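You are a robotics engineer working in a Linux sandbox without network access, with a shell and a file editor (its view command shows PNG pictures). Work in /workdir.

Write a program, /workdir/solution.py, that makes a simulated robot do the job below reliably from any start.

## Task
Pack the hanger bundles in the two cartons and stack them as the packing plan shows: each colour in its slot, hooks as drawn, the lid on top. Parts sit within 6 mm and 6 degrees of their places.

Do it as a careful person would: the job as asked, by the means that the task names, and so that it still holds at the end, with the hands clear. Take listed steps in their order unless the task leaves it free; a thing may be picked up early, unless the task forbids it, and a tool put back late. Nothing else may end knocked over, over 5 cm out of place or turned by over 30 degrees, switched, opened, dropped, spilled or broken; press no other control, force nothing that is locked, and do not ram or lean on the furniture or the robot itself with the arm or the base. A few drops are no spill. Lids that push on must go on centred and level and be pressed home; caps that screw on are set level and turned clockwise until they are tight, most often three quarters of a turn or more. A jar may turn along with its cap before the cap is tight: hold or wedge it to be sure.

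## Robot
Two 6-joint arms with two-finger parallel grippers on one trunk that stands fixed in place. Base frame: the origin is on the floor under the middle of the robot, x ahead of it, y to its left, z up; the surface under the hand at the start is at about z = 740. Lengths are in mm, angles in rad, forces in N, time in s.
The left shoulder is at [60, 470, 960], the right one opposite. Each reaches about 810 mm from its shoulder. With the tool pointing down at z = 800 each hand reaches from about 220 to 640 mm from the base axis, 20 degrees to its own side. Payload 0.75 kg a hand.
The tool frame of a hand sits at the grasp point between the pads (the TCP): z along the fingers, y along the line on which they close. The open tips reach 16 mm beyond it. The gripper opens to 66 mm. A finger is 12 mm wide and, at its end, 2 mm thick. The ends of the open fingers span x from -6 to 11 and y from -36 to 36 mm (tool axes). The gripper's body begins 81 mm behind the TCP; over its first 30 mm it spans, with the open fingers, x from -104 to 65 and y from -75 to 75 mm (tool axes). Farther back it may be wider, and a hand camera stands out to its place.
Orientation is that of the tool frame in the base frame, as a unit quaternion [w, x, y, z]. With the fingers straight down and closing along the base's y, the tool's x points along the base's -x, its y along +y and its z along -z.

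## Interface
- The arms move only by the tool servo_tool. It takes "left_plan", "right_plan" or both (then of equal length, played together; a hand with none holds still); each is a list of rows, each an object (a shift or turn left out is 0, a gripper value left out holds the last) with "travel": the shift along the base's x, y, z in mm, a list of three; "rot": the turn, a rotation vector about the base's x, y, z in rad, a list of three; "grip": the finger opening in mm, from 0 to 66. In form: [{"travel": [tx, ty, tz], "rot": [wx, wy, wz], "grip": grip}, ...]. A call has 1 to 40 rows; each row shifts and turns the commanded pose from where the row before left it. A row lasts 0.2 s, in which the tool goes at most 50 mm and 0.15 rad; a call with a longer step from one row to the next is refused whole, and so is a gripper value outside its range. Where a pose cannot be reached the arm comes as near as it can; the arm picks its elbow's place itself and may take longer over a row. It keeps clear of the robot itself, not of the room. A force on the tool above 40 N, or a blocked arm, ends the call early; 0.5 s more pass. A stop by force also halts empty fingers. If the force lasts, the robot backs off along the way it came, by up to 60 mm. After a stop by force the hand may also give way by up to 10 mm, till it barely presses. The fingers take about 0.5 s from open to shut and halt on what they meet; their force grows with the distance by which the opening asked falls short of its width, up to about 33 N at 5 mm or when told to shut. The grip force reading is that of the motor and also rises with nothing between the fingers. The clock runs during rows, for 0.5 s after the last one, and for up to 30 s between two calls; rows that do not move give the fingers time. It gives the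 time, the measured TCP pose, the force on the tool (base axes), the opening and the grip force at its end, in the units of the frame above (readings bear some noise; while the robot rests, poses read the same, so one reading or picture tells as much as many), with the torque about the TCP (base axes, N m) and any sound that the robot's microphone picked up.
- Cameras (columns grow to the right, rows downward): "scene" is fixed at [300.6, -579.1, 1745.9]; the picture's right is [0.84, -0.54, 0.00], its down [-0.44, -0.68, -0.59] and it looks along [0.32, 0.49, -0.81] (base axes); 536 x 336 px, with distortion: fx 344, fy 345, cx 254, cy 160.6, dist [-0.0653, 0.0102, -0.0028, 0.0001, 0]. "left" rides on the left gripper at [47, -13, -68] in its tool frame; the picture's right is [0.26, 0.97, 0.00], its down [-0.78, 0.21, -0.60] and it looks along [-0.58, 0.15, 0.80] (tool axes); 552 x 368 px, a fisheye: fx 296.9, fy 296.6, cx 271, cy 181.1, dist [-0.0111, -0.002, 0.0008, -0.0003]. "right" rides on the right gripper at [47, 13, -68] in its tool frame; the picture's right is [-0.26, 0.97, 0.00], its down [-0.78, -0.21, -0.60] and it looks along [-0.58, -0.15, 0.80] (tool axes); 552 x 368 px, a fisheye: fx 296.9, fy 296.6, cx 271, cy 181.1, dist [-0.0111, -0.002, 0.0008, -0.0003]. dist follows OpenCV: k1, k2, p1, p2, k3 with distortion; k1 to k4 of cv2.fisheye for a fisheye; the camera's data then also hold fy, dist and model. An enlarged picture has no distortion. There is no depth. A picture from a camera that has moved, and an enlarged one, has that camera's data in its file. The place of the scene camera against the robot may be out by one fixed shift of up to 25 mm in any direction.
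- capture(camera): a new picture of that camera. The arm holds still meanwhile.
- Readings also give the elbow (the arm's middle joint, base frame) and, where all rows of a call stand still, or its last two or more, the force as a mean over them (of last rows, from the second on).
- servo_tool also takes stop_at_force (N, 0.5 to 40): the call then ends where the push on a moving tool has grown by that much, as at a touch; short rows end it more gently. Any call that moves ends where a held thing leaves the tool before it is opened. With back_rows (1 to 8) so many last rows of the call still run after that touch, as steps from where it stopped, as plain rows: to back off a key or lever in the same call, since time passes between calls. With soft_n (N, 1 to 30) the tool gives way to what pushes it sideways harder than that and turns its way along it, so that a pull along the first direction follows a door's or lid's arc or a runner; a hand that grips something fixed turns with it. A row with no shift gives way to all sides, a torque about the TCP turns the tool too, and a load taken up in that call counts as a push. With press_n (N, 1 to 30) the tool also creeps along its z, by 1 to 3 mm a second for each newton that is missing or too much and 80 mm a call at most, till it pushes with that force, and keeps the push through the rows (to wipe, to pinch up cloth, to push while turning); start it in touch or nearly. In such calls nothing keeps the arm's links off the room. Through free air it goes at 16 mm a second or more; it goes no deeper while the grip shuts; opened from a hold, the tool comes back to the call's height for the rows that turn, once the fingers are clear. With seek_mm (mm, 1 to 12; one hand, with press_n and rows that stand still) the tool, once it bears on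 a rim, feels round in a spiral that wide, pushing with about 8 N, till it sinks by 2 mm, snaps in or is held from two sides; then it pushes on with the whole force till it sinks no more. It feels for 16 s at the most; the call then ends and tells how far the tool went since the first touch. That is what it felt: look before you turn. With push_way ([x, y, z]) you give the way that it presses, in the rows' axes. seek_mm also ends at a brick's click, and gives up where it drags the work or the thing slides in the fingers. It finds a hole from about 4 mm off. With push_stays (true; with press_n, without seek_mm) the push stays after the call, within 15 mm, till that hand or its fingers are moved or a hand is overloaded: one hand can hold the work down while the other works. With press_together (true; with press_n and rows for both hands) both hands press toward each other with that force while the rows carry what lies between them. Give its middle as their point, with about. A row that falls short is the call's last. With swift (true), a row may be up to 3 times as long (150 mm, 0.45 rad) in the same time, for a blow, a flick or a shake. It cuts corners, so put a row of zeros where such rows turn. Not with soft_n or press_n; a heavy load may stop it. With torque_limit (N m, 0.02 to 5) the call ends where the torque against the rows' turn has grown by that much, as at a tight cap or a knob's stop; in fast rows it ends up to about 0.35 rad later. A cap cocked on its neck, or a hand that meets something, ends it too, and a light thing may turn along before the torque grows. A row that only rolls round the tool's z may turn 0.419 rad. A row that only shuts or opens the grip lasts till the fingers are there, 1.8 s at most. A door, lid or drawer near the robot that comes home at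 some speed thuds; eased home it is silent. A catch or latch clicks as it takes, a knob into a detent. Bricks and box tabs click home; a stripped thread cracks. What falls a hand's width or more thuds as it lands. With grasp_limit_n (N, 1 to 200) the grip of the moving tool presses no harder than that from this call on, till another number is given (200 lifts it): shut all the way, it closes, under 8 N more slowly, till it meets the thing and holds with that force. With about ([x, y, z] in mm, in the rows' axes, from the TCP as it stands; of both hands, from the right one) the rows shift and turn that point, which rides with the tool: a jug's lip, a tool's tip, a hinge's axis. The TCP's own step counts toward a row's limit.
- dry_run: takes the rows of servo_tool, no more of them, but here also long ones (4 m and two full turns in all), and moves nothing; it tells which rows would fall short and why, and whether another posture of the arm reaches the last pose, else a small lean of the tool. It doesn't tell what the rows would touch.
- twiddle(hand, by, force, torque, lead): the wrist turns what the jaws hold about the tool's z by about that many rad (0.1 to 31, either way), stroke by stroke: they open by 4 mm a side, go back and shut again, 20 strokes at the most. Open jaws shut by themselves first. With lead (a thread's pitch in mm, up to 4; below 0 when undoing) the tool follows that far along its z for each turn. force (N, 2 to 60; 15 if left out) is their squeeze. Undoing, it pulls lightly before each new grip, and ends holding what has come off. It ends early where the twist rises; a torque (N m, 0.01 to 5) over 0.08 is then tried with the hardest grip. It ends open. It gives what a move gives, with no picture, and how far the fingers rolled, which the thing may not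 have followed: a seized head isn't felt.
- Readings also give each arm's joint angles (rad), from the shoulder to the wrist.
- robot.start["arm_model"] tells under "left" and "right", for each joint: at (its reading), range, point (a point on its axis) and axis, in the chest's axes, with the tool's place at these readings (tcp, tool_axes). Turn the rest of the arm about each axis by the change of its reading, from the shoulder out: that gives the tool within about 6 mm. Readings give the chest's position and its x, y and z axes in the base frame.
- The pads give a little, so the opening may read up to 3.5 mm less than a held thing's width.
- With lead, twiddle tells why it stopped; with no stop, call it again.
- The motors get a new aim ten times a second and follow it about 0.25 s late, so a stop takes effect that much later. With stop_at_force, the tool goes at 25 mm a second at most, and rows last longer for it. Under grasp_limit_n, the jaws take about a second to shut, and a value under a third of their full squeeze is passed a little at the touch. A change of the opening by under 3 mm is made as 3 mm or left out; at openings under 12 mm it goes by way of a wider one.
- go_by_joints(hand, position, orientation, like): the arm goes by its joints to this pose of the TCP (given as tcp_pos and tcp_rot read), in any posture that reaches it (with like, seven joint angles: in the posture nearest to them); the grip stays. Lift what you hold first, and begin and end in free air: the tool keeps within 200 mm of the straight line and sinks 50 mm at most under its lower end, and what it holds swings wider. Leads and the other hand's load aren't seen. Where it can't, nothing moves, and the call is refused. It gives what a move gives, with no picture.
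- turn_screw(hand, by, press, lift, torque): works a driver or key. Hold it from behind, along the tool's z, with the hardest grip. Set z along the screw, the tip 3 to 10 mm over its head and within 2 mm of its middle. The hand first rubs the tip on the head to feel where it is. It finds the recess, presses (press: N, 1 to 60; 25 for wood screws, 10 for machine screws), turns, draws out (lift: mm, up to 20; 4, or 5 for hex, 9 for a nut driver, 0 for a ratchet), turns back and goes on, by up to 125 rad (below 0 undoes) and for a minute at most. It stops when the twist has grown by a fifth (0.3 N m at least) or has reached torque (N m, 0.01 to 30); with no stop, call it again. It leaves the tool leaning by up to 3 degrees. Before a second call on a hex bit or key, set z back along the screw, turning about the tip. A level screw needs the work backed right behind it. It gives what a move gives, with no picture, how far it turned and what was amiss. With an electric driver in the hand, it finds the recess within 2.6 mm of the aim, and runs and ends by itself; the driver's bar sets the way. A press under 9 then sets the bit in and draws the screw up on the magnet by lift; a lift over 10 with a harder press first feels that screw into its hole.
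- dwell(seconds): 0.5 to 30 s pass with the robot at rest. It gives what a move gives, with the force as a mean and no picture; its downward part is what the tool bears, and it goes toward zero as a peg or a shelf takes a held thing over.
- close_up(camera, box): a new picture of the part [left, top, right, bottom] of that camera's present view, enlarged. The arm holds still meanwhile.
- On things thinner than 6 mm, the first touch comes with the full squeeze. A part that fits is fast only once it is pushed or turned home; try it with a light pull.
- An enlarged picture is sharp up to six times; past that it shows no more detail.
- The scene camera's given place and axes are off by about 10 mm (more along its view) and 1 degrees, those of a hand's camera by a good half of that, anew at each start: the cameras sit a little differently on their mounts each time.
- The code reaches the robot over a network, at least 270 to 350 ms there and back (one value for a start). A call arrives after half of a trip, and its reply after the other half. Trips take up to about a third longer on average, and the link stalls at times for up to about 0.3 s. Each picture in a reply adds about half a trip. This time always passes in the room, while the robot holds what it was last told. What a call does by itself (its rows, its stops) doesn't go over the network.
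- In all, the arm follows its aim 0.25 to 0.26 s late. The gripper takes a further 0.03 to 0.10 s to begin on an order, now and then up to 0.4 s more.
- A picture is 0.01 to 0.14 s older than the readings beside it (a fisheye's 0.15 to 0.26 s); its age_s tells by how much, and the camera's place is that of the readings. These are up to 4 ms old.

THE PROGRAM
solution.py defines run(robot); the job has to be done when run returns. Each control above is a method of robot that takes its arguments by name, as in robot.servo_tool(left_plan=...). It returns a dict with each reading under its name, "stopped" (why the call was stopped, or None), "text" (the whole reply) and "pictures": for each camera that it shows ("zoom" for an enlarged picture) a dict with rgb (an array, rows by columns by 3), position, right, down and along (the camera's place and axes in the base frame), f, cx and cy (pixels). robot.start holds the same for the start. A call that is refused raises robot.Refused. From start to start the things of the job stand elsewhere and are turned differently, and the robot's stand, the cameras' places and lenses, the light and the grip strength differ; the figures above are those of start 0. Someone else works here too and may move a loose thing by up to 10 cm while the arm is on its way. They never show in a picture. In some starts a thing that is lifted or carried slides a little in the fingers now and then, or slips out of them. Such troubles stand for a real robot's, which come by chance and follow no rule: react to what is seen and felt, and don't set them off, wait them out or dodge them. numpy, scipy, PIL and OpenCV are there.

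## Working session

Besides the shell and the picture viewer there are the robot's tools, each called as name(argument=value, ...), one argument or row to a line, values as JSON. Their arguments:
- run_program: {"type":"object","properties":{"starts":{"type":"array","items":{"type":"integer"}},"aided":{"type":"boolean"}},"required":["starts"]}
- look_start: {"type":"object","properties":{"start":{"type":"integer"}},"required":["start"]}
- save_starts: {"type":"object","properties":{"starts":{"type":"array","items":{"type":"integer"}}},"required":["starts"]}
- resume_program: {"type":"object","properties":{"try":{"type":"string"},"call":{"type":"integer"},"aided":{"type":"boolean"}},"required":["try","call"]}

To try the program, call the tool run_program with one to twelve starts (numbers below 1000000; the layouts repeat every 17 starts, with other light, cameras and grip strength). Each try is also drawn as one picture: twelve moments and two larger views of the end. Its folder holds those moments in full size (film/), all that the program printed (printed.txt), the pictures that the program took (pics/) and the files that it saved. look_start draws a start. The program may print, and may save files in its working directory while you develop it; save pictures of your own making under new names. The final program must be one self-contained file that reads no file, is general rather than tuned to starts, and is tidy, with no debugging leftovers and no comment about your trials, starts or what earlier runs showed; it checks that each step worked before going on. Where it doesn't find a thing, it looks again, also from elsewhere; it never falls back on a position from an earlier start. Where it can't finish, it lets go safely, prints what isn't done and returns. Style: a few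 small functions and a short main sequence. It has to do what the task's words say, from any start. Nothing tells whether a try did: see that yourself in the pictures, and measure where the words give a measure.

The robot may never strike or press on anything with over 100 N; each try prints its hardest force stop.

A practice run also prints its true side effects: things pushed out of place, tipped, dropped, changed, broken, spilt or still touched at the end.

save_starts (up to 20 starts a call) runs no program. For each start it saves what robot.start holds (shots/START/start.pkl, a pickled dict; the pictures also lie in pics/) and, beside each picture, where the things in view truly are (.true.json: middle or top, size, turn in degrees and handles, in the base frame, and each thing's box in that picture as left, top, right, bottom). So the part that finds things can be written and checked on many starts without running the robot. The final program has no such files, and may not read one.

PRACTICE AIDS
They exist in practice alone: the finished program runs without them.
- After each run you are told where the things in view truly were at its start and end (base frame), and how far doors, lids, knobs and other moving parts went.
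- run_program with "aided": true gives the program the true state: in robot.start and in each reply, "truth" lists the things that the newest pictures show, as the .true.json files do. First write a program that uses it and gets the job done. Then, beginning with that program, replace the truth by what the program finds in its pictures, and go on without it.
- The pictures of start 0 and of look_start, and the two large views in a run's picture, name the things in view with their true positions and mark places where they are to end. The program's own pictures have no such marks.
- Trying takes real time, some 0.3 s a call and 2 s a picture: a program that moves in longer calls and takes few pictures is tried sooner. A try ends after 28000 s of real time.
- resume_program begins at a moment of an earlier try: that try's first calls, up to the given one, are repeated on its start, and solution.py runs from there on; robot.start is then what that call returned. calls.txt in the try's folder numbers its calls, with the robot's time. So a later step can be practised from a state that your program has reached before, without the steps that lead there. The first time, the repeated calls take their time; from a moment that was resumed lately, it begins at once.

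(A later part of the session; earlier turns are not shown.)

```bash
cd /workdir && cat src/60_planning.py src/65_reading.py
```

```text
# ------------------------------------------------------------------ planning

FIXED = [box((-400, 1300), (-1200, 1200), (0, TABLE)), box((-400, 185), (-650, 650), (0, 835)),
         box((-400, -40), (-150, 150), (0, 1600)), box((-40, 135), (400, 540), (0, 1010)),
         box((-40, 135), (-540, -400), (0, 1010))]
UNKNOWN = box((200, 1000), (-650, 650), (TABLE, 900))
BODY_POINTS = surface(FOREARM, 45), surface(HAND, 28), surface(FINGERS, 28)
JOINT_MM = np.array([450, 450, 350, 130, 190, 110])
MARGIN, STEP_COST = 15, 3
SET_DOWN = spread(3, 3, .6, .15, .15, 1.5)


class Thing:
    """Something that rides on a base: a place of its own, an arm or another thing."""

    def __init__(self, name, shape, base=None, offset=np.eye(4), colour=None):
        self.name, self.shape, self.base, self.offset, self.colour, self.misses = name, shape, base, offset, colour, 0

    def pose(self):
        return self.base.pose() @ self.offset

    def centre(self):
        return (self.pose() @ self.shape.hull[0])[:3, 3]

    def model(self, T=np.eye(4)):
        return self.shape.placed(T, COLOURS.get(self.colour, LIGHT))

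    def rest_on(self, base, T):
        self.base, self.offset = base, inv(base.pose()) @ T

    def rides(self, *others):
        return self in others or isinstance(self.base, Thing) and self.base.rides(*others)


class Station:
    """Where a thing rests on a base, how far above that it is let go and is just clear, and where it comes in."""

    def __init__(self, base, rest=np.eye(4), drop=0, hover=12, aside=0):
        self.base, self.rest, self.aside = base, rest, aside
        self.ways = raised(rest, [drop, hover, hover]) @ move(Y, [0, 0, aside])

    def poses(self):
        return self.base.pose() @ self.ways


def on_table(x, y, yaw):
    return Station(Place(pose(x, y, TABLE, yaw), SET_DOWN))


def on_carton(carton, height, yaw=0):
    return Station(carton, pose(z=height, yaw=yaw), -1, CARTON_HIGH - height + 5)


def in_carton(carton, slot, entry):
    rest = pose(0, (3 - slot) * SLOT_PITCH, FLOOR)
    return Station(carton, rest, TOOTH_TIPS - FLOOR - 15, TOOTH_TIPS - FLOOR + 9, (slot - entry) * SLOT_PITCH)


def in_rack(rack, slot, turn):
    return Station(rack, slot @ move(RZ, turn), RACK_TIPS - RACK_FLOOR - 15, RACK_TIPS - RACK_FLOOR + 9)


def body_points(arm, q):
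    """Points on the forearm, the hand and the fingers."""
    frames = arm.frames(q)
    return [apply(frames[..., link, :, :], points) for link, points in zip((9, 14, 14), BODY_POINTS)]


def reach_costs(arms, shape, ways, grasps):
    """Strain of each arm and grasp over the poses of stations."""
    tools = ways[..., None, :, :] @ grasps
    tools = np.concatenate([tools, tools[..., :1, :, :, :] @ shape.back], -4)
    return np.concatenate([strain(arm.solve(tools)).max(-2) for arm in arms], -1)


def route(arm, start, goal, obstacles, load=None, hold=np.eye(4), rounds=1):
    """Joint waypoints around the obstacles that keep a load upright, or None."""
    def clearance(q):
        points = body_points(arm, q) + ([apply(arm.tool(q) @ hold, load.points)] if load else [])
        return gaps(np.concatenate(points, -2), obstacles).min(-1)

    def allowed(q):
        near_ends = norm((q[:, None] - ends) * JOINT_MM) / 5 + end_gaps - 3
        level = (arm.tool(q) @ hold)[:, 2, 2] > (least_level if load else -2)
        return level & (clearance(q) > np.minimum(near_ends.min(1), MARGIN))

    ends = np.array([start, goal])
    end_gaps, least_level = clearance(ends), min(.92, (arm.tool(start) @ hold)[2, 2] - .02)
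    for width in (0,) + (50, 90, 140) * rounds:
        count = 3 * width
        T = arm.tool(start + np.clip(RANDOM.uniform(-.2, 1.2, (count, 1)), 0, 1) * (goal - start)) @ hold
        shift = RANDOM.normal([0, 0, width], width, (count, 3))
        T[:, :3, :3] = pose(yaw=RANDOM.normal(0, width / 150, count) + (yaw_of(T) if load else 0))[:, :3, :3] @ (
            np.eye(3) if load else T[:, :3, :3])
        T[:, :3, 3] += shift
        nodes = arm.solve(T @ inv(hold))
        nodes = nodes[within_reach(nodes)]
        path = shortest_way(np.vstack([ends, nodes[allowed(nodes)]]), allowed)
        if path is not None:
            return path


def shortest_way(nodes, allowed):
    """From node 0 to node 1 by straight joint moves, each checked only when it is wanted."""
    lengths, checked = norm((nodes[:, None] - nodes) * JOINT_MM) + 40, set()
    for _ in range(150):
        after = dijkstra(lengths, indices=1, return_predecessors=True)[1]
        if after[0] < 0:
            return None
        way = [0]
        while way[-1] != 1:
            i, j = way[-1], after[way[-1]]
            if (i, j) not in checked and not allowed(np.linspace(nodes[i], nodes[j], int(lengths[i, j] / 16))).all():
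                lengths[i, j] = lengths[j, i] = np.inf
                break
            checked.add((i, j))
            way.append(j)
        else:
            return nodes[way[1:]]


class Planner:
    """Chooses grasps, ways and places for the arms among the things."""

    def __init__(self, arms):
        self.arms, self.stock, self.missing, self.table = arms, [], [], None
        arms[0].other, arms[1].other = arms[::-1]

    @property
    def things(self):
        return [thing for thing in self.stock if not thing.rides(*self.missing)]

    def hulls(self, *without):
        """Boxes around the things, and around where the missing ones may be."""
        known = [thing.pose() @ thing.shape.hull for thing in self.things if not thing.rides(*without)]
        vague = [thing.pose() @ grown(thing.shape.hull[0], (100, 100, 0)) if thing.base else UNKNOWN for thing in self.missing]
        return np.vstack([FIXED, *known, np.reshape(vague, (-1, 4, 4))])

    def obstacles(self, arm, *without):
        return np.vstack([self.hulls(*without), arm.other.boxes()])

    def room(self, thing, spots):
        """How clear of the others and how far inside the known table a thing would stand at (x, y, yaw)."""
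        foot = surface(thing.shape.hull[:1] @ np.diag([1, 1, 1e-3, 1]), 48)
        foot = np.unique(foot[abs(apply(inv(thing.shape.hull[0]), foot)).max(1) > .99] * [1, 1, 0], axis=0)
        points = apply(pose(spots[:, 0], spots[:, 1], TABLE + 25, spots[:, 2]), foot)
        inside = np.minimum(points[..., :2] - self.table[0], self.table[1] - points[..., :2]).min((1, 2))
        return gaps(points, self.hulls(thing)).min(1), inside

    def stops(self, thing):
        """Free places on the table or in the racks at which a thing can be taken anew."""
        if thing.shape is BUNDLE:
            slots = [in_rack(rack, slot, turn) for rack in self.things if rack.shape is RACK for slot in RACK_SLOTS for turn in TURNS]
            taken = np.array([other.pose() @ BUNDLE.hull[0] for other in self.things if other.shape is BUNDLE and other is not thing])
            return [slot for slot in slots if gaps(apply(slot.poses()[0], BUNDLE.feet), taken).min() > 10]
        spots, best = RANDOM.uniform([*self.table[0], -np.pi], [*self.table[1], np.pi], (900, 3)), np.full(900, -np.inf)
        for step in np.geomspace(40, 3, 30):
            tried = RANDOM.normal(spots, [step, step, step / 150])
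            room = np.minimum(*(self.room(thing, tried) - np.c_[[MARGIN, -10]]))
            better = (room > best) & (best < 0)
            spots[better], best[better] = tried[better], room[better]
        x, y, z = thing.pose()[:3, 3]
        return [on_table(*spot) for spot in [*spots[best > 0][:250]] + [(x, y, yaw_of(thing.pose()))] * int(z < TABLE + 5)]

    def stack_spot(self, lower, upper, lid, tiers):
        """The (x, y, yaw) at which the stack is easiest to build."""
        spots = np.mgrid[self.table[0, 0] + 60:740:22, -450:450:15, -np.pi:np.pi:np.pi / 12].reshape(3, -1).T
        for step in (1, .4, .15):
            clear, inside = self.room(lower, spots)
            usable = (clear > 7) & (inside > -40)
            spots, costs = spots[usable], ((25 - clear) / 14) ** 2 + (np.minimum(inside, 0) / 22) ** 2
            costs = costs[usable] + sum(self.tier_costs(spots, NESTED * i, bundles) for i, bundles in enumerate(tiers))
            costs += self.top_costs(spots, CARTON_HIGH, upper) + self.top_costs(spots, NESTED + CARTON_HIGH, lid)
            if not np.isfinite(costs).any():
                raise Trouble('no place for the stack')
            best = spots[np.argsort(costs)[:10]]
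            spots = np.vstack([best, best.repeat(40, 0) + RANDOM.normal(0, step * np.array([12, 10, .1]), (400, 3))])
        return best[0]

    def tier_costs(self, spots, height, bundles):
        ways = pose(0, [[-3 * SLOT_PITCH], [3 * SLOT_PITCH]], [TOOTH_TIPS + 8, CARTON_HIGH + MARGIN + 3])
        tools = pose(spots[:, 0], spots[:, 1], TABLE + height, spots[:, 2])[:, None, None] @ ways
        costs = np.concatenate([strain(arm.solve(tools[..., None, :, :] @ BUNDLE.grasps)) for arm in self.arms], -1)
        put = np.maximum(costs[:, :, 0].max(1), costs[:, :, 1].min(1)) + np.tile(BUNDLE.effort, 2)
        ways = np.array([self.open_way(bundle, Station(bundle)).poses() for bundle in bundles])
        take, turned = (reach_costs(self.arms, BUNDLE, ways @ move(RZ, turn), BUNDLE.grasps) for turn in (0, np.pi))
        by_a_stop = STEP_COST + (put + np.minimum(take, turned).min(0)).min(1)
        return np.minimum((put + take[:, None]).min(2), by_a_stop).mean(0)

    def top_costs(self, spots, height, thing):
        """High where a thing would have to change hands on its way to the stack."""
        tools = pose(spots[:, 0], spots[:, 1], TABLE + height, spots[:, 2])[:, None] @ np.unique(thing.shape.squared, axis=0)
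        costs = [strain(arm.solve(tools)).min(1) + strain(arm.solve(thing.pose() @ thing.shape.grasps)).min() for arm in self.arms]
        return np.minimum(np.min(costs, 0), 2 * STEP_COST)

    def open_way(self, thing, station):
        """Raise a station's last pose until the thing is above all low things near it."""
        others = self.hulls(thing)
        others = others[others[:, 2, 3] + abs(others[:, 2, :3]).sum(1) < (station.base.pose() @ station.rest)[2, 3] + 145]
        for _ in range(40):
            if gaps(apply(station.poses()[2], thing.shape.points), others).min() > MARGIN + 1:
                break
            station.ways[2] = raised(station.ways[2], 4)
        return station

    def fits(self, arm, thing, grasp, station):
        """Whether the arm has room to hold a thing at a station and to come and go."""
        ways = station.poses()
        q = arm.solve(np.vstack([ways @ grasp, [ways[0] @ grasp @ thing.shape.back]]))
        forearm, hand, fingers = body_points(arm, q)
        others = self.hulls(thing)
        return (abs(np.diff(q[[3, 0, 1, 2]], axis=0)).max() < 1.2
                and gaps(np.hstack([forearm, hand]), others).min() > 2
                and gaps(hand[0], ways[0] @ thing.shape.hull).min() > 2
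                and (thing.shape is BUNDLE or gaps(fingers, others).min() > 2))

    def first_move(self, thing, goals, stops):
        """The first arm and grasp, and all stations, of the moves that bring a thing to one of the goals."""
        shape, stations = thing.shape, [self.open_way(thing, s) for s in (Station(thing), *goals, *stops)]
        holds = [(arm, grasp) for arm in self.arms for grasp in shape.grasps]
        ways = np.array([station.poses() for station in stations])
        costs = reach_costs(self.arms, shape, ways, shape.grasps)
        costs[1:] = np.maximum(costs[1:], reach_costs(self.arms, shape, ways[1:], shape.squared))
        detours = norm(ways[:, 0, :2, 3] - ways[0, 0, :2, 3]) / 800 + [abs(station.aside) / 80 for station in stations]
        costs, checked = costs + detours[:, None], set()
        while chain := cheapest_chain(costs, np.tile(shape.effort, 2) + STEP_COST, len(goals)):
            for s, g in chain:
                if (s, g) not in checked and not self.fits(holds[g][0], thing, holds[g][1], stations[s]):
                    costs[s, g] = np.inf
                    break
                checked.add((s, g))
            else:
                s, g = chain[1]
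                arm, grasp = holds[g]
                if route(arm, *arm.solve(ways[[0, s], 2] @ grasp), self.hulls(thing), shape, inv(grasp)) is not None:
                    return arm, grasp, [stations[0]] + [stations[s] for s, g in chain[1::2]]
                costs[0, g] = np.inf
        raise Trouble(f'no way to move the {thing.name}')


def cheapest_chain(costs, effort, goals):
    """(station, grasp) at both ends of each move from station 0 to one of the goals that follow it."""
    to_go = np.full(len(costs), np.inf)
    to_go[1:goals + 1] = 0
    for _ in range(4):
        holding = (costs + to_go[:, None]).min(0) + effort
        to_go = np.minimum(to_go, (costs + holding).min(1))
    chain, s = [], 0
    while 0 < to_go[s] < np.inf:
        g = np.argmin(costs[s] + holding)
        chain.append((s, g))
        s = np.argmin(costs[:, g] + to_go)
        chain.append((s, g))
    return chain


# ------------------------------------------------------------------- reading

ARC = pose(0, 0, 84.5) @ move(RY, -35 * DEG)  # where a hook's closed side joins its neck


class Mark:
    """Points on a thing whose colours are votes on a question."""

    def __init__(self, thing, points, question=None, meanings=None, avoid=(), behind=(), near=900):
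        self.thing, self.points, self.question, self.meanings, self.near = thing, points, question, meanings, near
        self.avoid, self.behind = np.reshape(avoid, (-1, 4, 4)), np.reshape(behind, (-1, 4, 4))

    def centre(self):
        return apply(self.thing.pose(), self.points).mean(0)

    def plain(self, camera, screens):
        """Those of the points, in a camera's frame, that are near enough and that nothing hides or mimics."""
        T = inv(camera) @ self.thing.pose()
        points = apply(T, self.points)
        points = points[np.isnan(hits(points, T @ self.avoid)).all(0) & (norm(points) < self.near)]
        if len(self.behind):
            points = points[(hits(points, T @ self.behind) < 0).any(0)]
        return points[~(hits(points, inv(camera) @ screens) > 2).any(0)] if len(points) else points


def band_marks(carton, other):
    """On which side a carton has its band, and which carton has the yellow one."""
    for turn in TURNS:
        points = apply(move(RZ, turn), grid(range(-110, 111, 20), -91, (80, 95)))
        yield Mark(carton, points, carton, {'yellow': turn, 'green': turn, 'gold': np.pi - turn})
        yield Mark(carton, points, 'yellow', {'yellow': carton, 'green': other})


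def plan_marks(card):
    """The band and the seven colours of each tier, and which way the hooks are drawn."""
    rows = 36 + 30.2 * np.arange(7)[::-1]
    for tier, x in enumerate((-158, -9.5)):
        strip = grid(x + np.array([-39, -36, 88, 91]), 0, (16, 20, 24, 28))
        yield Mark(card, apply(CARD_LEAN, strip), ('band', tier), {c: c for c in ('yellow', 'green')})
        for slot, z in enumerate(rows):
            drawing = grid(x + np.arange(-15, 16, 5), 0, (z + 4, z + 7))
            yield Mark(card, apply(CARD_LEAN, drawing), (tier, slot), {c: c for c in COLOURS})
        for turn in TURNS:
            hooks = grid(x + np.cos(turn) * np.array([2.8, 4]), 0, rows + 17.3)
            yield Mark(card, apply(CARD_LEAN, hooks), 'hooks', dict.fromkeys(('blue', 'pink', 'gold'), turn), near=410)


def hook_marks(rack, bundles):
    """On which side each hook is closed: there its colour shows, on the open side what lies behind."""
    sides = [(bundle, turn, bundle.offset @ move(RZ, turn) @ ARC) for bundle in bundles for turn in TURNS]
    for bundle, turn, T in sides:
        avoid = [other @ box((0, 22), (-10, 10), (-4.5, 4.5)) for _, _, other in sides if other is not T]
        avoid += [b.offset @ grown(part, 1.2) for b in bundles if b.colour == bundle.colour for part in BUNDLE.boxes]
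        behind = [b.offset @ grown(part, -1) for b in bundles if b.colour != 'white' for part in BUNDLE.boxes]
        meanings = {colour: turn if colour == bundle.colour else np.pi - turn for colour in COLOURS}
        yield Mark(rack, apply(T, grid((8, 11, 14, 17), (-6, -3, 0, 3, 6), 0)), bundle, meanings, avoid,
                   behind if bundle.colour == 'white' else (), 450)


def leader(votes, lead=12):
    """The answer that has a clear lead, or None."""
    (first, most), (_, second) = (votes.most_common(2) + [(None, 0)] * 2)[:2]
    return first if most >= lead + 1.5 * second else None
```

```bash
cd /workdir && cat src/70_scene.py
```

```text
# --------------------------------------------------------------------- scene

SURENESS = {'blue': 1, 'pink': 1, 'gold': .6, None: .5, 'white': .3}  # card looks golden and the table white
AREAS = [grid((230, 950), ys, (TABLE, 900)) for ys in ((-620, 150), (-150, 620))]
JUST_FOUND = spread(50, 50, .4, .05, .05, 12)
RESTING = spread(1.5, 1.5, .4, .1, .1, .5)
JUST_PUT = spread(3, 3, 3, 1.3, 1.3, 1.2)
LOST = 3  # views in a row that must miss a thing before its place is given up


class Eyes(Planner):
    """Moves the cameras and keeps the known things and the calibration up to date from each picture."""

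    def __init__(self, robot):
        super().__init__([Arm(robot, name) for name in ('left', 'right')])
        self.robot, self.camera = robot, SceneCamera(robot.start['pictures']['scene'])
        self.overview = View(robot.start['pictures']['scene'], self.camera)
        self.survey, self.marks, self.votes = Survey(self.arms + [self.camera]), [], defaultdict(Counter)

    def travel(self, arm, T, load=None, **options):
        goal = arm.solve(T)
        held = (load.shape, load.offset) if load else ()
        path = route(arm, arm.q, goal, self.obstacles(arm, load), *held, rounds=5) if within_reach(goal, 2 * DEG) else None
        if path is None:
            raise Trouble(f'no way for the {arm.name} arm')
        arm.follow(path, **options)

    def park(self, *arms):
        for arm in arms:
            T = pointing(270, 540 * arm.side, 1100, 0)
            if norm((arm.tool() - T)[:3, 3]) > 30:
                self.travel(arm, T, grip=66)

    def aim(self, arm, point, distance, marks=()):
        """Bring a hand's camera to a new view of a point that shows much of the marks; False if there is none."""
        around, spin = RANDOM.uniform(-np.pi, np.pi, (2, 4000))
        cameras = (pose(*point, around) @ move(RY, np.arccos(RANDOM.uniform(.35, 1, 4000)))
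                   @ move(Z, distance * RANDOM.uniform(.8, 1.2, 4000)) @ move(RX, np.pi) @ move(RZ, spin) @ move(RX, -.17))
        q = arm.solve(cameras @ inv(arm.mount()))
        costs = strain(q) + abs(norm((q - arm.q) * JOINT_MM) - 350) / 500
        best = np.argsort(costs)[:min(200, np.isfinite(costs).sum())]
        best = best[gaps(np.hstack(body_points(arm, q[best])), self.obstacles(arm)).min(-1, initial=999) > 50][:80]
        screens = self.screens(arm)
        for i in sorted(best, key=lambda i: costs[i] - sum(len(m.plain(cameras[i], screens)) ** .5 for m in marks))[:3]:
            path = route(arm, arm.q, q[i], self.obstacles(arm))
            if path is not None:
                arm.follow(path, grip=66, rest=1)
                return True
        return False

    def screens(self, eye, *without):
        """Boxes that may hide things from an eye."""
        return np.vstack([arm.boxes() for arm in self.arms if arm is not eye] + [
            thing.pose() @ thing.shape.boxes for thing in self.things if thing not in without])

    def look(self, arm):
        view = View(self.robot.capture(camera=arm.name)['pictures'][arm.name], arm)
        if arm.width > 60:
            sight_fingers(self.survey, view)
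        view.cover_fingers()
        return view

    def zoom(self, points):
        pixels = self.overview.project(apply(inv(self.overview.pose()), points))
        size = np.array(self.overview.covered.shape[::-1]) - 1
        corners = [*np.clip(pixels.min(0) - 6, 0, size - 40), *np.clip(pixels.max(0) + 6, 40, size)]
        reply = self.robot.close_up(camera='scene', box=[float(value) for value in corners])
        return View(reply['pictures']['zoom'], self.camera)

    def study(self, view):
        for thing in self.things:
            too_near = thing.shape is BUNDLE and norm(thing.centre() - view.pose()[:3, 3]) < 160
            if isinstance(thing.base, Place) and not too_near and (thing.shape is not RACK or self.marks):
                self.sight(view, thing)
        return view

    def sight(self, view, thing, narrow=1, sure=0):
        """Look for a thing where it is expected and, if it is there, learn from it."""
        parts = [part for part in self.things if part.base is thing and thing.shape is RACK]
        shape = joined([part.model(part.offset) for part in [thing] + parts])
        guess, cov = self.survey.expect(view, thing.base)
        cov = cov * narrow + RESTING * (thing.shape is RACK)
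        fit = Fit(view, shape, guess, cov, inv(view.pose()) @ grown(self.screens(view.eye, thing, *parts), 1.5))
        if fit.share < thing.shape.trust + sure or fit.count < 25 + 700 * sure:
            thing.misses += len(fit.edges) > 80 and fit.share < .6 * thing.shape.trust
            if len(fit.edges) > 80 and thing.base not in self.survey.spans:
                thing.base.doubt = thing.base.doubt / 3  # search more widely next time
            return False
        self.survey.add(fit, thing.base)
        thing.misses = 0
        self.read(view, thing, view.pose() @ fit.pose @ thing.offset)
        return True

    def read(self, view, thing, T):
        """Count the votes of the marks on a thing that the view shows at that pose."""
        camera, screens = thing.pose() @ inv(T) @ view.pose(), self.screens(view.eye)
        for mark in self.marks:
            if mark.thing is thing:
                tints = view.tints(mark.plain(camera, screens))
                self.votes[mark.question].update(mark.meanings[tint] for tint in tints if tint in mark.meanings)

    def views(self, arm, things):
        """Pictures of things: from an arm as it stands, from the scene camera, and from the other arm."""
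        yield self.look(arm)
        points = np.vstack([surface(thing.pose() @ thing.shape.hull, 400) for thing in things])
        yield self.zoom(points)
        marks = [Mark(thing, thing.shape.edges[::6, :3]) for thing in things]
        target = (things[0].centre(), 280) if things[0].shape is BUNDLE else (points.mean(0), 400)
        for _ in range(4):
            if self.aim(arm.other, *target, marks):
                yield self.look(arm.other)

    def measure(self, arm, precision, *things):
        """Locate things anew, in the hand or at rest, to about that many mm."""
        holds = {thing: thing.offset for thing in things if thing.base is arm}
        for thing in things:
            thing.misses = 0
            if thing in holds:
                thing.rest_on(Place(thing.pose(), carried(inv(thing.offset), thing.shape.give)), thing.pose())
            elif thing.base in self.survey.spans:
                thing.base = thing.base.again(RESTING)
        try:
            for view in self.views(arm, things):
                for thing, hold in holds.items():
                    thing.offset = inv(thing.base.first) @ arm.pose() @ hold  # a resting arm creeps
                self.study(view)
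                vague = {thing: self.survey.vagueness(thing.base, thing.shape.feet) / precision for thing in things}
                if max(vague.values()) < 1 or any(thing.misses >= LOST for thing in things):
                    break
        finally:
            for thing in holds:
                self.survey.forget(thing.base)
                thing.rest_on(arm, thing.pose())
        self.park(arm.other)
        for thing in things:
            if thing.misses >= LOST or vague[thing] > 1.6:
                thing.misses = LOST
                raise Trouble(f'the {thing.name} is not seen where it should be')


class Scene(Eyes):
    """Finds the things and reads the plan."""

    def __init__(self, robot):
        super().__init__(robot)
        self.cartons, self.racks = ([Thing(name, shape) for _ in range(2)] for name, shape in (('carton', CARTON), ('rack', RACK)))
        self.lid, self.card = Thing('lid', LID), Thing('packing plan', CARD)
        self.stock = [*self.cartons, self.lid, self.card, *self.racks]
        self.missing, self.views_taken = list(self.stock), Counter()
        self.marks = [*band_marks(*self.cartons), *band_marks(*self.cartons[::-1]), *plan_marks(self.card)]

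    def take_stock(self):
        """The carton of each tier with its colours from the back to the band."""
        for _ in range(3):
            self.explore()
            answers = {question: leader(votes) for question, votes in self.votes.items()}
            plan = [[answers[tier, slot] for slot in range(7)] for tier in range(2)]
            if sorted(plan[0] + plan[1]) == sorted(bundle.colour for bundle in self.bundles()):
                break
            for rack in self.racks:
                self.lose(rack)
        else:
            raise Trouble('the bundles do not match the plan')
        for thing in self.cartons + self.bundles():
            thing.offset = thing.offset @ move(RZ, answers[thing] + answers['hooks'] * (thing.shape is BUNDLE))
        corners = surface(self.hulls()[len(FIXED):], 400)[:, :2]
        self.table, self.marks = np.array([corners.min(0), corners.max(0)]), []
        self.cartons.sort(key=lambda carton: (carton is answers['yellow']) != (answers['band', 0] == 'yellow'))
        for carton, name in zip(self.cartons, ('lower carton', 'upper carton')):
            carton.name = name
        return plan

    def bundles(self):
        return [thing for thing in self.stock if thing.shape is BUNDLE]

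    def explore(self):
        """Look around until all things are found and read and the arms are calibrated."""
        for _ in range(4):
            self.drop_missed()
            if self.missing:
                self.park(*self.arms)
                for area in AREAS:
                    self.discover(self.zoom(area))
            for arm in self.arms:
                for _ in range(14):
                    if wishes := self.wishes(arm):
                        self.park(arm.other)
                        self.inspect(arm, *wishes[RANDOM.integers(len(wishes))])
            if not self.missing and not self.unread():
                return
        raise Trouble(f'cannot make out the {(self.missing or [self.unread()[0].thing])[0].name}')

    def unread(self):
        return [mark for mark in self.marks if mark.thing in self.things and leader(self.votes[mark.question]) is None]

    def wishes(self, arm):
        """Points on an arm's side that its camera should see, with the distance and the marks there."""
        wishes, unread = [], self.unread()
        if self.views_taken[arm] < 10:
            wishes += [(thing.centre(), 400) for thing in self.things if thing.shape in (CARTON, LID)]
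        if self.views_taken[arm] >= 4:
            wishes += [(mark.centre(), 210 if mark.thing.shape is RACK else 350, [m for m in unread if m.thing is mark.thing])
                       for mark in unread]
        for thing in self.missing * 2:
            anywhere = RANDOM.uniform([300, 0, 800], [850, 450, 800]) * [1, arm.side, 1]
            wishes.append((thing.centre() if thing.base else anywhere, 420))
        return [wish for wish in wishes if wish[0][1] * arm.side > -170]

    def inspect(self, arm, *wish):
        if self.aim(arm, *wish):
            self.discover(self.look(arm))
            self.views_taken[arm] += 1
            self.drop_missed()
        if self.missing:
            self.discover(self.zoom(AREAS[RANDOM.integers(2)]))

    def drop_missed(self):
        for thing in self.things:
            if thing.misses >= LOST:
                self.lose(thing)

    def lose(self, thing):
        self.missing.append(thing)
        if self.marks:
            thing.base = None
        if thing.shape is RACK:
            self.stock = [other for other in self.stock if other.base is not thing]
            self.marks = [mark for mark in self.marks if mark.thing is not thing]
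        elif thing.shape is CARTON:
            self.votes[thing], self.votes['yellow'] = Counter(), Counter()

    def discover(self, view):
        self.study(view)
        search = Search(view) if self.missing else None
        for thing in self.missing:
            if thing.shape is BUNDLE:
                self.find_in_rack(view, thing)
                continue
            others = np.array([other.pose() for other in self.things] + [pose()])
            height = NESTED * any(other.base is thing and other.shape is CARTON for other in self.stock)
            places = search.racks() if thing.shape is RACK else search.places(thing.shape, height)
            free = (T for T in places if norm((T - others)[:, :2, 3]).min() > 150)
            any(self.try_place(view, thing, T) for T in islice(free, 3))

    def find_in_rack(self, view, bundle):
        """Take a lost bundle to be in the nearest free slot that shows its colour."""
        for slot in sorted(self.stops(bundle), key=lambda slot: norm(log(inv(bundle.pose()) @ slot.poses()[0]) * [1, 1, 0, 0, 0, 50])):
            if leader(self.colours(view, slot.base, slot.rest), 5) == bundle.colour:
                bundle.base, bundle.offset, bundle.misses = slot.base, slot.rest, 0
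                self.missing = [other for other in self.missing if other is not bundle]
                return

    def confirm(self, arm, bundle):
        """Look until a bundle's colour shows in its slot."""
        seen = any(leader(self.colours(view, bundle), 3) == bundle.colour for view in self.views(arm, [bundle]))
        self.park(arm.other)
        if not seen:
            bundle.misses = LOST
            raise Trouble(f'the {bundle.name} is not in its slot')

    def try_place(self, view, thing, T):
        """Take a missing thing to stand at a pose, if the view bears that out."""
        before = thing.base, thing.offset, self.stock, self.missing
        if thing.base and thing.shape is not CARD and np.cos(yaw_of(T) - yaw_of(thing.pose())) < 0:
            T = T @ move(RZ, np.pi)
        thing.base, thing.offset = Place(T, JUST_FOUND), np.eye(4)
        self.missing = [other for other in self.missing if other is not thing]
        bundles = self.bundles_in(view, thing) if thing.shape is RACK else []
        self.stock = self.stock + bundles
        if len(bundles) == 7 * (thing.shape is RACK) and self.sight(view, thing, .04, .1):
            self.marks += hook_marks(thing, bundles)
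            return True
        thing.base, thing.offset, self.stock, self.missing = before
        return False

    def bundles_in(self, view, rack):
        """Centre a rack on the seven slots in a row that most surely show bundles, and give these."""
        row = [leader(self.colours(view, rack, pose(0, k * RACK_PITCH, RACK_FLOOR)), 5) for k in range(-5, 6)]
        first = np.convolve([SURENESS.get(colour, 0) for colour in row], np.ones(7), 'valid').argmax()
        rack.base = Place(rack.pose() @ move(Y, (first - 2) * RACK_PITCH), JUST_FOUND)
        return [Thing(f'{colour} bundle', BUNDLE, rack, slot, str(colour))
                for slot, colour in zip(RACK_SLOTS, row[first:]) if colour in COLOURS]

    def colours(self, view, thing, T=np.eye(4)):
        """The colours that a view shows along the top of a bundle at that pose on a thing."""
        return Counter(view.tints(Mark(thing, apply(T, CREST), near=np.inf).plain(view.pose(), self.screens(view.eye))))
```

```bash
cd /workdir && cat src/80_job.py; cat devlog.py e6.py
```

```text
# ------------------------------------------------------------------- the job

SKIN = np.vstack([apply(T, grid(np.linspace(-1, 1, 2 + int(half_sizes(T)[0])), np.linspace(-.9, .9, 13), (-1, 1)))
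                  for T in BUNDLE.boxes])


class Grip:
    """How a bundle sits in the tapered fingers: their opening, and the stripes of its hangers in the hand's camera."""

    def __init__(self, view, bundle):
        T = inv(view.pose()) @ bundle.pose()
        points = apply(T, SKIN)
        seen = ~view.covers(points) & ~(hits(points, T @ BUNDLE.boxes) > 2).any(0) & (norm(points) < 135)
        hook = SKIN[:, 2] > 84
        self.parts = [view.project(points[part]) for part in (seen & hook, seen & ~hook) if part.sum() > 20]
        self.width, self.pattern = view.eye.width, self.stripes(view)

    def stripes(self, view):
        slope = cv2.Sobel(cv2.GaussianBlur(np.log(view.channels[..., LIGHT] + .02), (1, 5), 0), -1, 1, 0) / 8
        slope /= np.sqrt(cv2.blur(slope ** 2, (15, 15)) + 1e-4)
        return [values / norm(values) for values in (view.at(slope, pixels) for pixels in self.parts)]

    def kept(self, view):
        return abs(view.eye.width - self.width) < .35 and all(a @ b > .5 for a, b in zip(self.pattern, self.stripes(view)))


class Packer:
    """Moves things from station to station."""

    def __init__(self, scene):
        self.scene, self.grip, self.located = scene, None, False

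    def holds(self, arm, thing):
        return thing.base is arm and .55 < arm.width / thing.shape.thick < 1.5

    def steady(self, arm, thing):
        """Make sure that a thing is in the hand, and tell whether it still sits there as it was located."""
        if not self.holds(arm, thing):
            raise Trouble(f'the {thing.name} is not in the hand')
        if thing.shape is BUNDLE:
            view = self.scene.look(arm)
            self.located &= self.grip is None or self.grip.kept(view)
            self.grip = Grip(view, thing)
        return self.located

    def locate(self, arm, thing, precision):
        """Measure a carton or the lid; a bundle is known from its rack."""
        if thing.shape is not BUNDLE:
            self.scene.measure(arm, precision, thing)

    def take(self, arm, thing, grasp, station):
        scene, shape = self.scene, thing.shape
        scene.park(arm.other)
        scene.travel(arm, thing.pose() @ grasp @ shape.back, grip=shape.wide)
        self.locate(arm, thing, 1.3)
        arm.settle(thing.pose() @ grasp @ shape.back, (2.5, 2, 4))
        arm.go(thing.pose() @ grasp @ move(Z, -14), speed=16)
        self.locate(arm, thing, 1.5)
        arm.go(thing.pose() @ grasp, speed=16, grip=shape.snug)
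        arm.settle(thing.pose() @ grasp, (2, 1, 1.5))
        start, tools = thing.pose(), station.poses() @ grasp
        arm.grip(0)
        off = log(inv(arm.tool()) @ start @ grasp) * [1, 0, 1, 0, 1, 0]
        thing.base, thing.offset, self.grip, self.located = arm, exp(off) @ inv(grasp), None, True
        self.steady(arm, thing)
        arm.go(tools[1], raised(tools[2], 130 * abs(grasp[2, 1])))
        self.steady(arm, thing)
        self.locate(arm, thing, 2.5)

    def put(self, arm, thing, station):
        scene, shape, exact = self.scene, thing.shape, station.base in self.scene.cartons
        if exact and shape is LID:
            scene.measure(arm, 1, station.base)  # before the lid hides it
        scene.travel(arm, station.poses()[2] @ inv(thing.offset), thing)
        for aside in (0, 0, 0, 1.5, -1.5, 0):
            things = [thing] * (not self.steady(arm, thing) or shape is not BUNDLE)
            things += [station.base] * (exact and shape is not LID)
            if things:
                scene.measure(arm, (1.3 if shape is BUNDLE else .9) if exact else 2.5, *things)
            self.located = True
            tools = station.poses() @ move(Y, aside) @ inv(thing.offset)
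            if self.insert(arm, thing, *tools) or not self.holds(arm, thing):
                return self.release(arm, thing, station)
            arm.go(raised(arm.tool(), max(0, (tools[1] - arm.tool())[2, 3])), tools[2])
            self.located = False
        raise Trouble(f'the {thing.name} does not go in')

    def insert(self, arm, thing, bottom, hover, top):
        """Whether a thing goes down to its place without standing on something or moving in the fingers."""
        with suppress(Trouble):
            arm.settle(top, (1.5, 3, 5), thing.offset, thing.shape.feet)
            if self.lower(arm, thing, top, hover, 50):
                arm.settle(hover, (1.5 if thing.shape is BUNDLE else .9, .9, 2.5), thing.offset, thing.shape.feet)
                return self.steady(arm, thing) and self.lower(arm, thing, hover, bottom, 19) and self.steady(arm, thing)
        return False

    def lower(self, arm, thing, top, bottom, stage):
        """Go down in stages of at most that many mm; False where the hand lags behind."""
        for target in np.linspace(top, bottom, 2 + int((top - bottom)[2, 3] / stage))[1:]:
            arm.go(target, speed=stage / 2)
            if ((arm.tool() - target) @ thing.offset)[2, 3] > 4 + stage / 12:
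                return False
        return True

    def release(self, arm, thing, station):
        """Let go, draw back and see that the thing sits in its place."""
        scene, shape, hold, stacked = self.scene, thing.shape, thing.offset, isinstance(station.base, Thing)
        arm.grip(shape.loose)
        rest = station.base.pose() @ station.rest
        thing.rest_on(station.base if shape is BUNDLE else Place(rest, JUST_PUT if stacked else SET_DOWN), rest)
        arm.go(arm.tool() @ shape.back)
        if shape is BUNDLE:
            arm.grip(0)
            if arm.width > shape.thick / 2:
                thing.base, thing.offset, self.located = arm, hold, False
                raise Trouble(f'the {thing.name} hung on a finger')
            return scene.confirm(arm, thing)
        scene.measure(arm, 1.3, thing, *[station.base] * (stacked and shape is CARTON))
        if stacked and (abs(apply(inv(station.base.pose() @ station.rest) @ thing.pose(), shape.feet) - shape.feet) > (5, 5, 4)).any():
            thing.rest_on(Place(thing.pose(), RESTING), thing.pose())
            raise Trouble(f'the {thing.name} is not seated')

    def put_aside(self, thing, stops):
        """Put a thing that is still held on one of the stops."""
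        scene, arm, grasp = self.scene, thing.base, inv(thing.offset)
        ways = np.array([stop.poses() for stop in stops])
        costs = reach_costs([arm], thing.shape, ways, grasp[None])[:, 0] + norm((ways[:, 0] - thing.pose())[:, :3, 3]) / 800
        usable = (stops[i] for i in np.argsort(costs) if costs[i] < np.inf and scene.fits(arm, thing, grasp, stops[i]))
        for stop in islice(usable, 3):
            with suppress(Trouble):
                if self.holds(arm, thing):
                    arm.go(scene.open_way(thing, Station(thing, hover=0)).poses()[2] @ inv(thing.offset))
                    self.put(arm, thing, scene.open_way(thing, stop))

    def let_go(self):
        """Set down what is held, open the hands and draw them back from the things."""
        for arm in self.scene.arms:
            for thing in self.scene.things:
                if self.holds(arm, thing):
                    arm.play([{'travel': [0, 0, -10]}] * 40, stop_at_force=12)
                if thing.base is arm:
                    thing.rest_on(Place(thing.pose(), RESTING), thing.pose())
                    thing.misses = LOST
            if arm.width < BUNDLE.loose:
                arm.grip(BUNDLE.wide)
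            if gaps(arm.tool()[:3, 3], self.scene.hulls()) < 10:
                with suppress(Trouble):
                    arm.go(arm.tool() @ CARTON.back)

    def bring(self, thing, goals):
        """Move a thing, by way of stops if need be, until it is in one of the goals."""
        scene, later = self.scene, []
        for _ in range(10):
            scene.explore()
            stops = later[:-1] + scene.stops(thing)
            try:
                arm, grasp, (start, station, *later) = scene.first_move(thing, goals, stops)
                self.take(arm, thing, grasp, start)
                self.put(arm, thing, station)
                if station in goals:
                    return
            except Trouble as trouble:
                print(f'{trouble}: trying again')
                if thing.base in scene.arms and stops:
                    self.put_aside(thing, stops)
                self.let_go()
        raise Trouble(f'the {thing.name} is not in its place')

    def pack(self, carton, bundles):
        shoulder = self.scene.arms[int(bundles[0].pose()[1, 3] < 0)].links[:3]
        slots = list(range(7))[::1 if apply(inv(carton.pose()), [shoulder])[0, 1] < 0 else -1]
        for i, slot in enumerate(slots):
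            self.bring(bundles[slot], [in_carton(carton, slot, entry) for entry in slots[i:]])

    def stack(self, lower, upper):
        self.bring(upper, [on_carton(lower, NESTED)])
        upper.base = upper.base.again(RESTING)
        lower.rest_on(upper, lower.pose())


def share_out(plan, racks, bundles):
    """The bundles for the slots of each carton, from the rack that suits it best."""
    tiers, left = [], list(bundles)
    for colours in plan:
        rack = max(racks, key=lambda rack: (Counter(colours) & Counter(b.colour for b in left if b.base is rack)).total())
        tiers.append([])
        for colour in colours:
            tiers[-1].append(max((b for b in left if b.colour == colour), key=lambda b: b.base is rack))
            left.remove(tiers[-1][-1])
    return tiers


def do_job(scene, packer, to_do):
    """Do the steps in their order and strike each from the list."""
    tiers = share_out(scene.take_stock(), scene.racks, scene.bundles())
    lower, upper = scene.cartons
    packer.bring(lower, [on_table(*scene.stack_spot(lower, upper, scene.lid, tiers))])
    packer.pack(lower, tiers[0])
    to_do.pop(0)
    packer.stack(lower, upper)
    to_do.pop(0)
    packer.pack(upper, tiers[1])
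    to_do.pop(0)
    packer.bring(scene.lid, [on_carton(upper, LID_SEAT, turn) for turn in TURNS])
    to_do.pop(0)


def run(robot):
    scene = Scene(robot)
    packer = Packer(scene)
    to_do = ['packing the lower carton', 'stacking the cartons', 'packing the upper carton', 'putting the lid on']
    try:
        do_job(scene, packer, to_do)
    except (Trouble, robot.Refused) as trouble:
        print(f'Not done: {", ".join(to_do)} ({trouble})')
        packer.let_go()
    for arm in scene.arms:
        with suppress(Trouble):
            scene.park(arm)
import time,traceback,os
from rec import Recorder
from lay import layout
np.set_printoptions(precision=1,suppress=True,linewidth=190)
def tpose(t): return pose(t['centre'][0],t['centre'][1],t['centre'][2]-t['size'][2]/2,t['yaw']*DEG)
def xyz(T): return np.r_[T[:3,3],Rotation.from_matrix(T[:3,:3]).as_euler('ZYX',degrees=True)]
def tw(v): return np.r_[v[:3],v[3:]/DEG]
def sh(v): return '['+' '.join(f'{x:.1f}' for x in v)+']'
MID={BUNDLE:63.5,CARTON:76,LID:25}
_Fit=Fit
class Fit(_Fit):
    last=None
    def __init__(s,*a,**k): _Fit.__init__(s,*a,**k); Fit.last=s
class Logged(Scene):
    tag='survey'; focus=None; ready=False
    def __init__(s,robot):
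        s.r=Recorder(robot); s.f=open('log.txt','w'); s.o=''; s.t0=time.process_time(); Scene.__init__(s,s.r)
        L=layout(int(os.getcwd().split('start')[-1])%17); s.L=L; s.true_racks=[]
        for sg in(1,-1):
            b=sorted([t for t in L if 'bundle' in t['name'] and t['centre'][1]*sg>0],key=lambda t:t['centre'][0])
            c=np.array([t['centre'] for t in b]); idx=[0,1,2,3,4,5,6] if len(b)==7 else [0,2,3,4,5,6] if norm(c[1]-c[0])>40 else [0,1,2,3,4,6]
            s.true_racks.append(np.polyfit(np.array(idx)-3,c[:,:2],1)[1])
    def say(s,t): print(f"{s.r.n:3d} {s.r.clock:4.0f}",t,file=s.f,flush=True)
    def gauge(s):
        a=np.array(sorted([r.pose()[:2,3] for r in s.racks],key=lambda p:-p[1])); b=np.array(s.true_racks)
        ang=lambda p:np.arctan2(*(p[0]-p[1])[::-1]); return pose(*b.mean(0),0,ang(b)-ang(a))@pose(*-a.mean(0))
    def true(s,thing,L=None):
        if 'truth' not in s.r.last and not L: return None,''
        T=s.gauge()@thing.pose(); c=apply(T,[(0,0,MID[thing.shape])])[0]
        key=thing.colour or {'lower':'yellow','upper':'green'}.get(thing.name.split()[0],'lid')
        L=[t for t in L or s.r.last['truth'] if key in t['name']]
        if not L: return None,'unlisted'
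        t=min(L,key=lambda t:norm(np.array(t['centre'])-c)); e=T[:3,:3].T@(np.array(t['centre'])-c); dy=wrap(t['yaw']*DEG-yaw_of(T))/DEG
        if thing.shape is LID: dy=(dy+90)%180-90
        if key=='white' and norm(e)>45: return None,'unlisted?'
        z=apply(T,thing.shape.feet)[:,2]; s.err=e,dy
        return t,f"err {sh(e)} yaw {dy:.1f} tilt {t['tilt']}/{np.degrees(np.arccos(min(1,T[2,2]))):.1f} low {t['foot_top_z'][0]:.0f}/{z.min():.0f}"
    def sight(s,view,thing,*a):
        ok=Scene.sight(s,view,thing,*a); f=Fit.last
        if (f.count>=25 and (not s.ready or thing in (s.focus or ()))) or a or (not ok and thing.misses and len(f.edges)>80): s.o+=f" {'+' if ok else '-'}{thing.name[:3]} {f.share:.2f}/{f.count}"+'!'*(thing.misses*(not a))
        if a: s.say(f'    try {thing.name} {xyz(thing.pose())[:4]} {s.o}'); s.o=''
        return ok
    def study(s,view):
        s.o+=f' |{view.eye.name[0]}'; Scene.study(s,view); a=view.eye; hand=a in s.arms
        if s.focus: s.o+=' v'+sh([s.survey.vagueness(t.base,t.shape.feet) for t in s.focus])
        elif not s.ready or s.missing: s.say(f'   {s.o}'); s.o=''
        s.r.note('view',s.tag,a.name,view.pose(),hand and a.tool(),hand and a.mount(),hand and a.width,getattr(s,'subject',None),[(t.name,t.pose()) for t in s.things],s.gauge() if s.ready else None); return view
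    def lose(s,t):
        s.say(f'!!! lose {t.name}'); Scene.lose(s,t)
    def measure(s,arm,precision,*things):
        s.focus=things; s.o=''; old=[t.pose() for t in things]
        try: Scene.measure(s,arm,precision,*things)
        finally:
            s.say(f'  {s.tag}{s.o}'); s.o=''; s.focus=None
            for t,T in zip(things,old): s.say(f'      {t.name[:5]} moved {sh(tw(log(inv(T)@t.pose())))} {s.true(t)[1]}')
    def take_stock(s):
        plan=Scene.take_stock(s); s.ready=True; worst=0; bad=0
        for t in s.things:
            if t.shape in MID:
                u,o=s.true(t,s.L)
                if u and not(t.colour=='white' and norm(s.err[0])>20):
                    worst=max(worst,norm(s.err[0]))
                    if norm(s.err[0])>3 or abs(s.err[1])>2: s.say(f'BAD {t.name} {o}'); bad+=1
        ok=plan==[['blue','blue','pink','white','white','gold','gold'],['white','blue','gold','gold','pink','pink','white']]
        s.say(f"SURVEY views {list(s.views_taken.values())} worst {worst:.1f} bad {bad} plan {ok} hooks {dict(s.votes['hooks'])} cpu {time.process_time()-s.t0:.0f}"); return plan
    def first_move(s,thing,goals,stops):
        arm,g,sts=Scene.first_move(s,thing,goals,stops); st=sts[1]; w=st.poses(); s.subject=s.things.index(thing)
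        s.say(f"{thing.name}: {arm.name} tilt {np.degrees(np.arccos(-g[2,2])):.0f} roll {np.arcsin(g[2,1])/DEG:.0f} at {g[:2,3].round()} from {xyz(thing.pose())[:2].round()} -> {'GOAL' if st in goals else 'stop'} {xyz(w[0])[:4].round()} aside {st.aside:.0f}")
        return arm,g,sts

_Grip=Grip
class Grip(_Grip):
    out=''
    def kept(g,view):
        ok=_Grip.kept(g,view); Grip.out+=f" {'' if ok else '!'}"+'/'.join(f'{100*a@b:.0f}' for a,b in zip(g.pattern,g.stripes(view)))+(f'(w{view.eye.width})' if abs(view.eye.width-g.width)>.25 else ''); return ok
SPOIL=4
class LoggedPacker(Packer):
    count=0
    def locate(p,arm,thing,precision): p.scene.tag={1.3:'before',1.5:'near',2.5:'held'}[precision]; Packer.locate(p,arm,thing,precision)
    def put(p,arm,thing,station): p.scene.tag='over'; p.tries=0; Packer.put(p,arm,thing,station)
    def steady(p,arm,thing):
        s=p.scene; was=p.located; ok=Packer.steady(p,arm,thing)
        if thing.shape is BUNDLE:
            s.r.note('grip',thing.colour,arm.name,arm.mount(),thing.offset,arm.width,s.true(thing)[1])
            if was and not ok: s.say(f'  !! SLID{Grip.out} {s.true(thing)[1]}'); Grip.out=''
        return ok
    def insert(p,arm,thing,bottom,hover,top):
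        s=p.scene; p.tries+=1; p.count+=p.tries==1
        if thing.shape is BUNDLE: s.say(f'  over w {arm.width} {s.true(thing)[1]}')
        if SPOIL and thing.shape is BUNDLE and p.tries==1 and p.count%SPOIL==0:
            D=pose(0,RANDOM.choice([-1.6,1.6]),0,RANDOM.choice([-1.3,1.3])*DEG); bottom,hover=(T@thing.offset@D@inv(thing.offset) for T in(bottom,hover)); s.say('  spoilt')
        ok=Packer.insert(p,arm,thing,bottom,hover,top)
        if not ok or Grip.out: s.say(f"  {'in' if ok else '!! NOT IN'}{Grip.out}"); Grip.out=''
        return ok
    def lower(p,arm,thing,hover,rest,stage):
        s=p.scene; e0=apply(inv(hover@thing.offset)@thing.pose(),thing.shape.feet)-thing.shape.feet
        try: ok=Packer.lower(p,arm,thing,hover,rest,stage)
        except Trouble as t: s.say(f'  !! {t}'); raise
        e=log(inv(rest@thing.offset)@thing.pose())
        if stage<30 or not ok or abs(e[2])>5: s.say(f"  {'down' if ok else '!! STANDS'}{stage} from {sh(abs(e0).max(0))} to {sh(tw(e))} w {arm.width} f {s.r.last[arm.name+'_force']} {s.true(thing)[1]}")
        return ok
    def release(p,arm,thing,station):
        s=p.scene; s.tag='after'; n=s.r.n; Packer.release(p,arm,thing,station)
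        if thing.shape is BUNDLE: s.say(f'  after {s.r.n-n} calls {s.true(thing)[1]}')
    def put_aside(p,thing,stops): p.scene.say(f'!!! ASIDE {sys.exc_info()[1]} {p.scene.true(thing)[1]}'); Packer.put_aside(p,thing,stops)
    def let_go(p): p.scene.say(f'!!! RECOVER {sys.exc_info()[1]} widths {[a.width for a in p.scene.arms]}'); Packer.let_go(p)
import sys; sys.path.insert(0,'/workdir')
exec(open('/workdir/devlog.py').read())
def run(robot):
    s=Logged(robot); p=LoggedPacker(s)
    try: do_job(s,p,[0]*4); s.park(*s.arms); s.say('DONE'); print('done')
    except Exception as e: s.say(f'TROUBLE {traceback.format_exc()}'); print('TROUBLE',e)
    s.r.capture(camera='scene')
```

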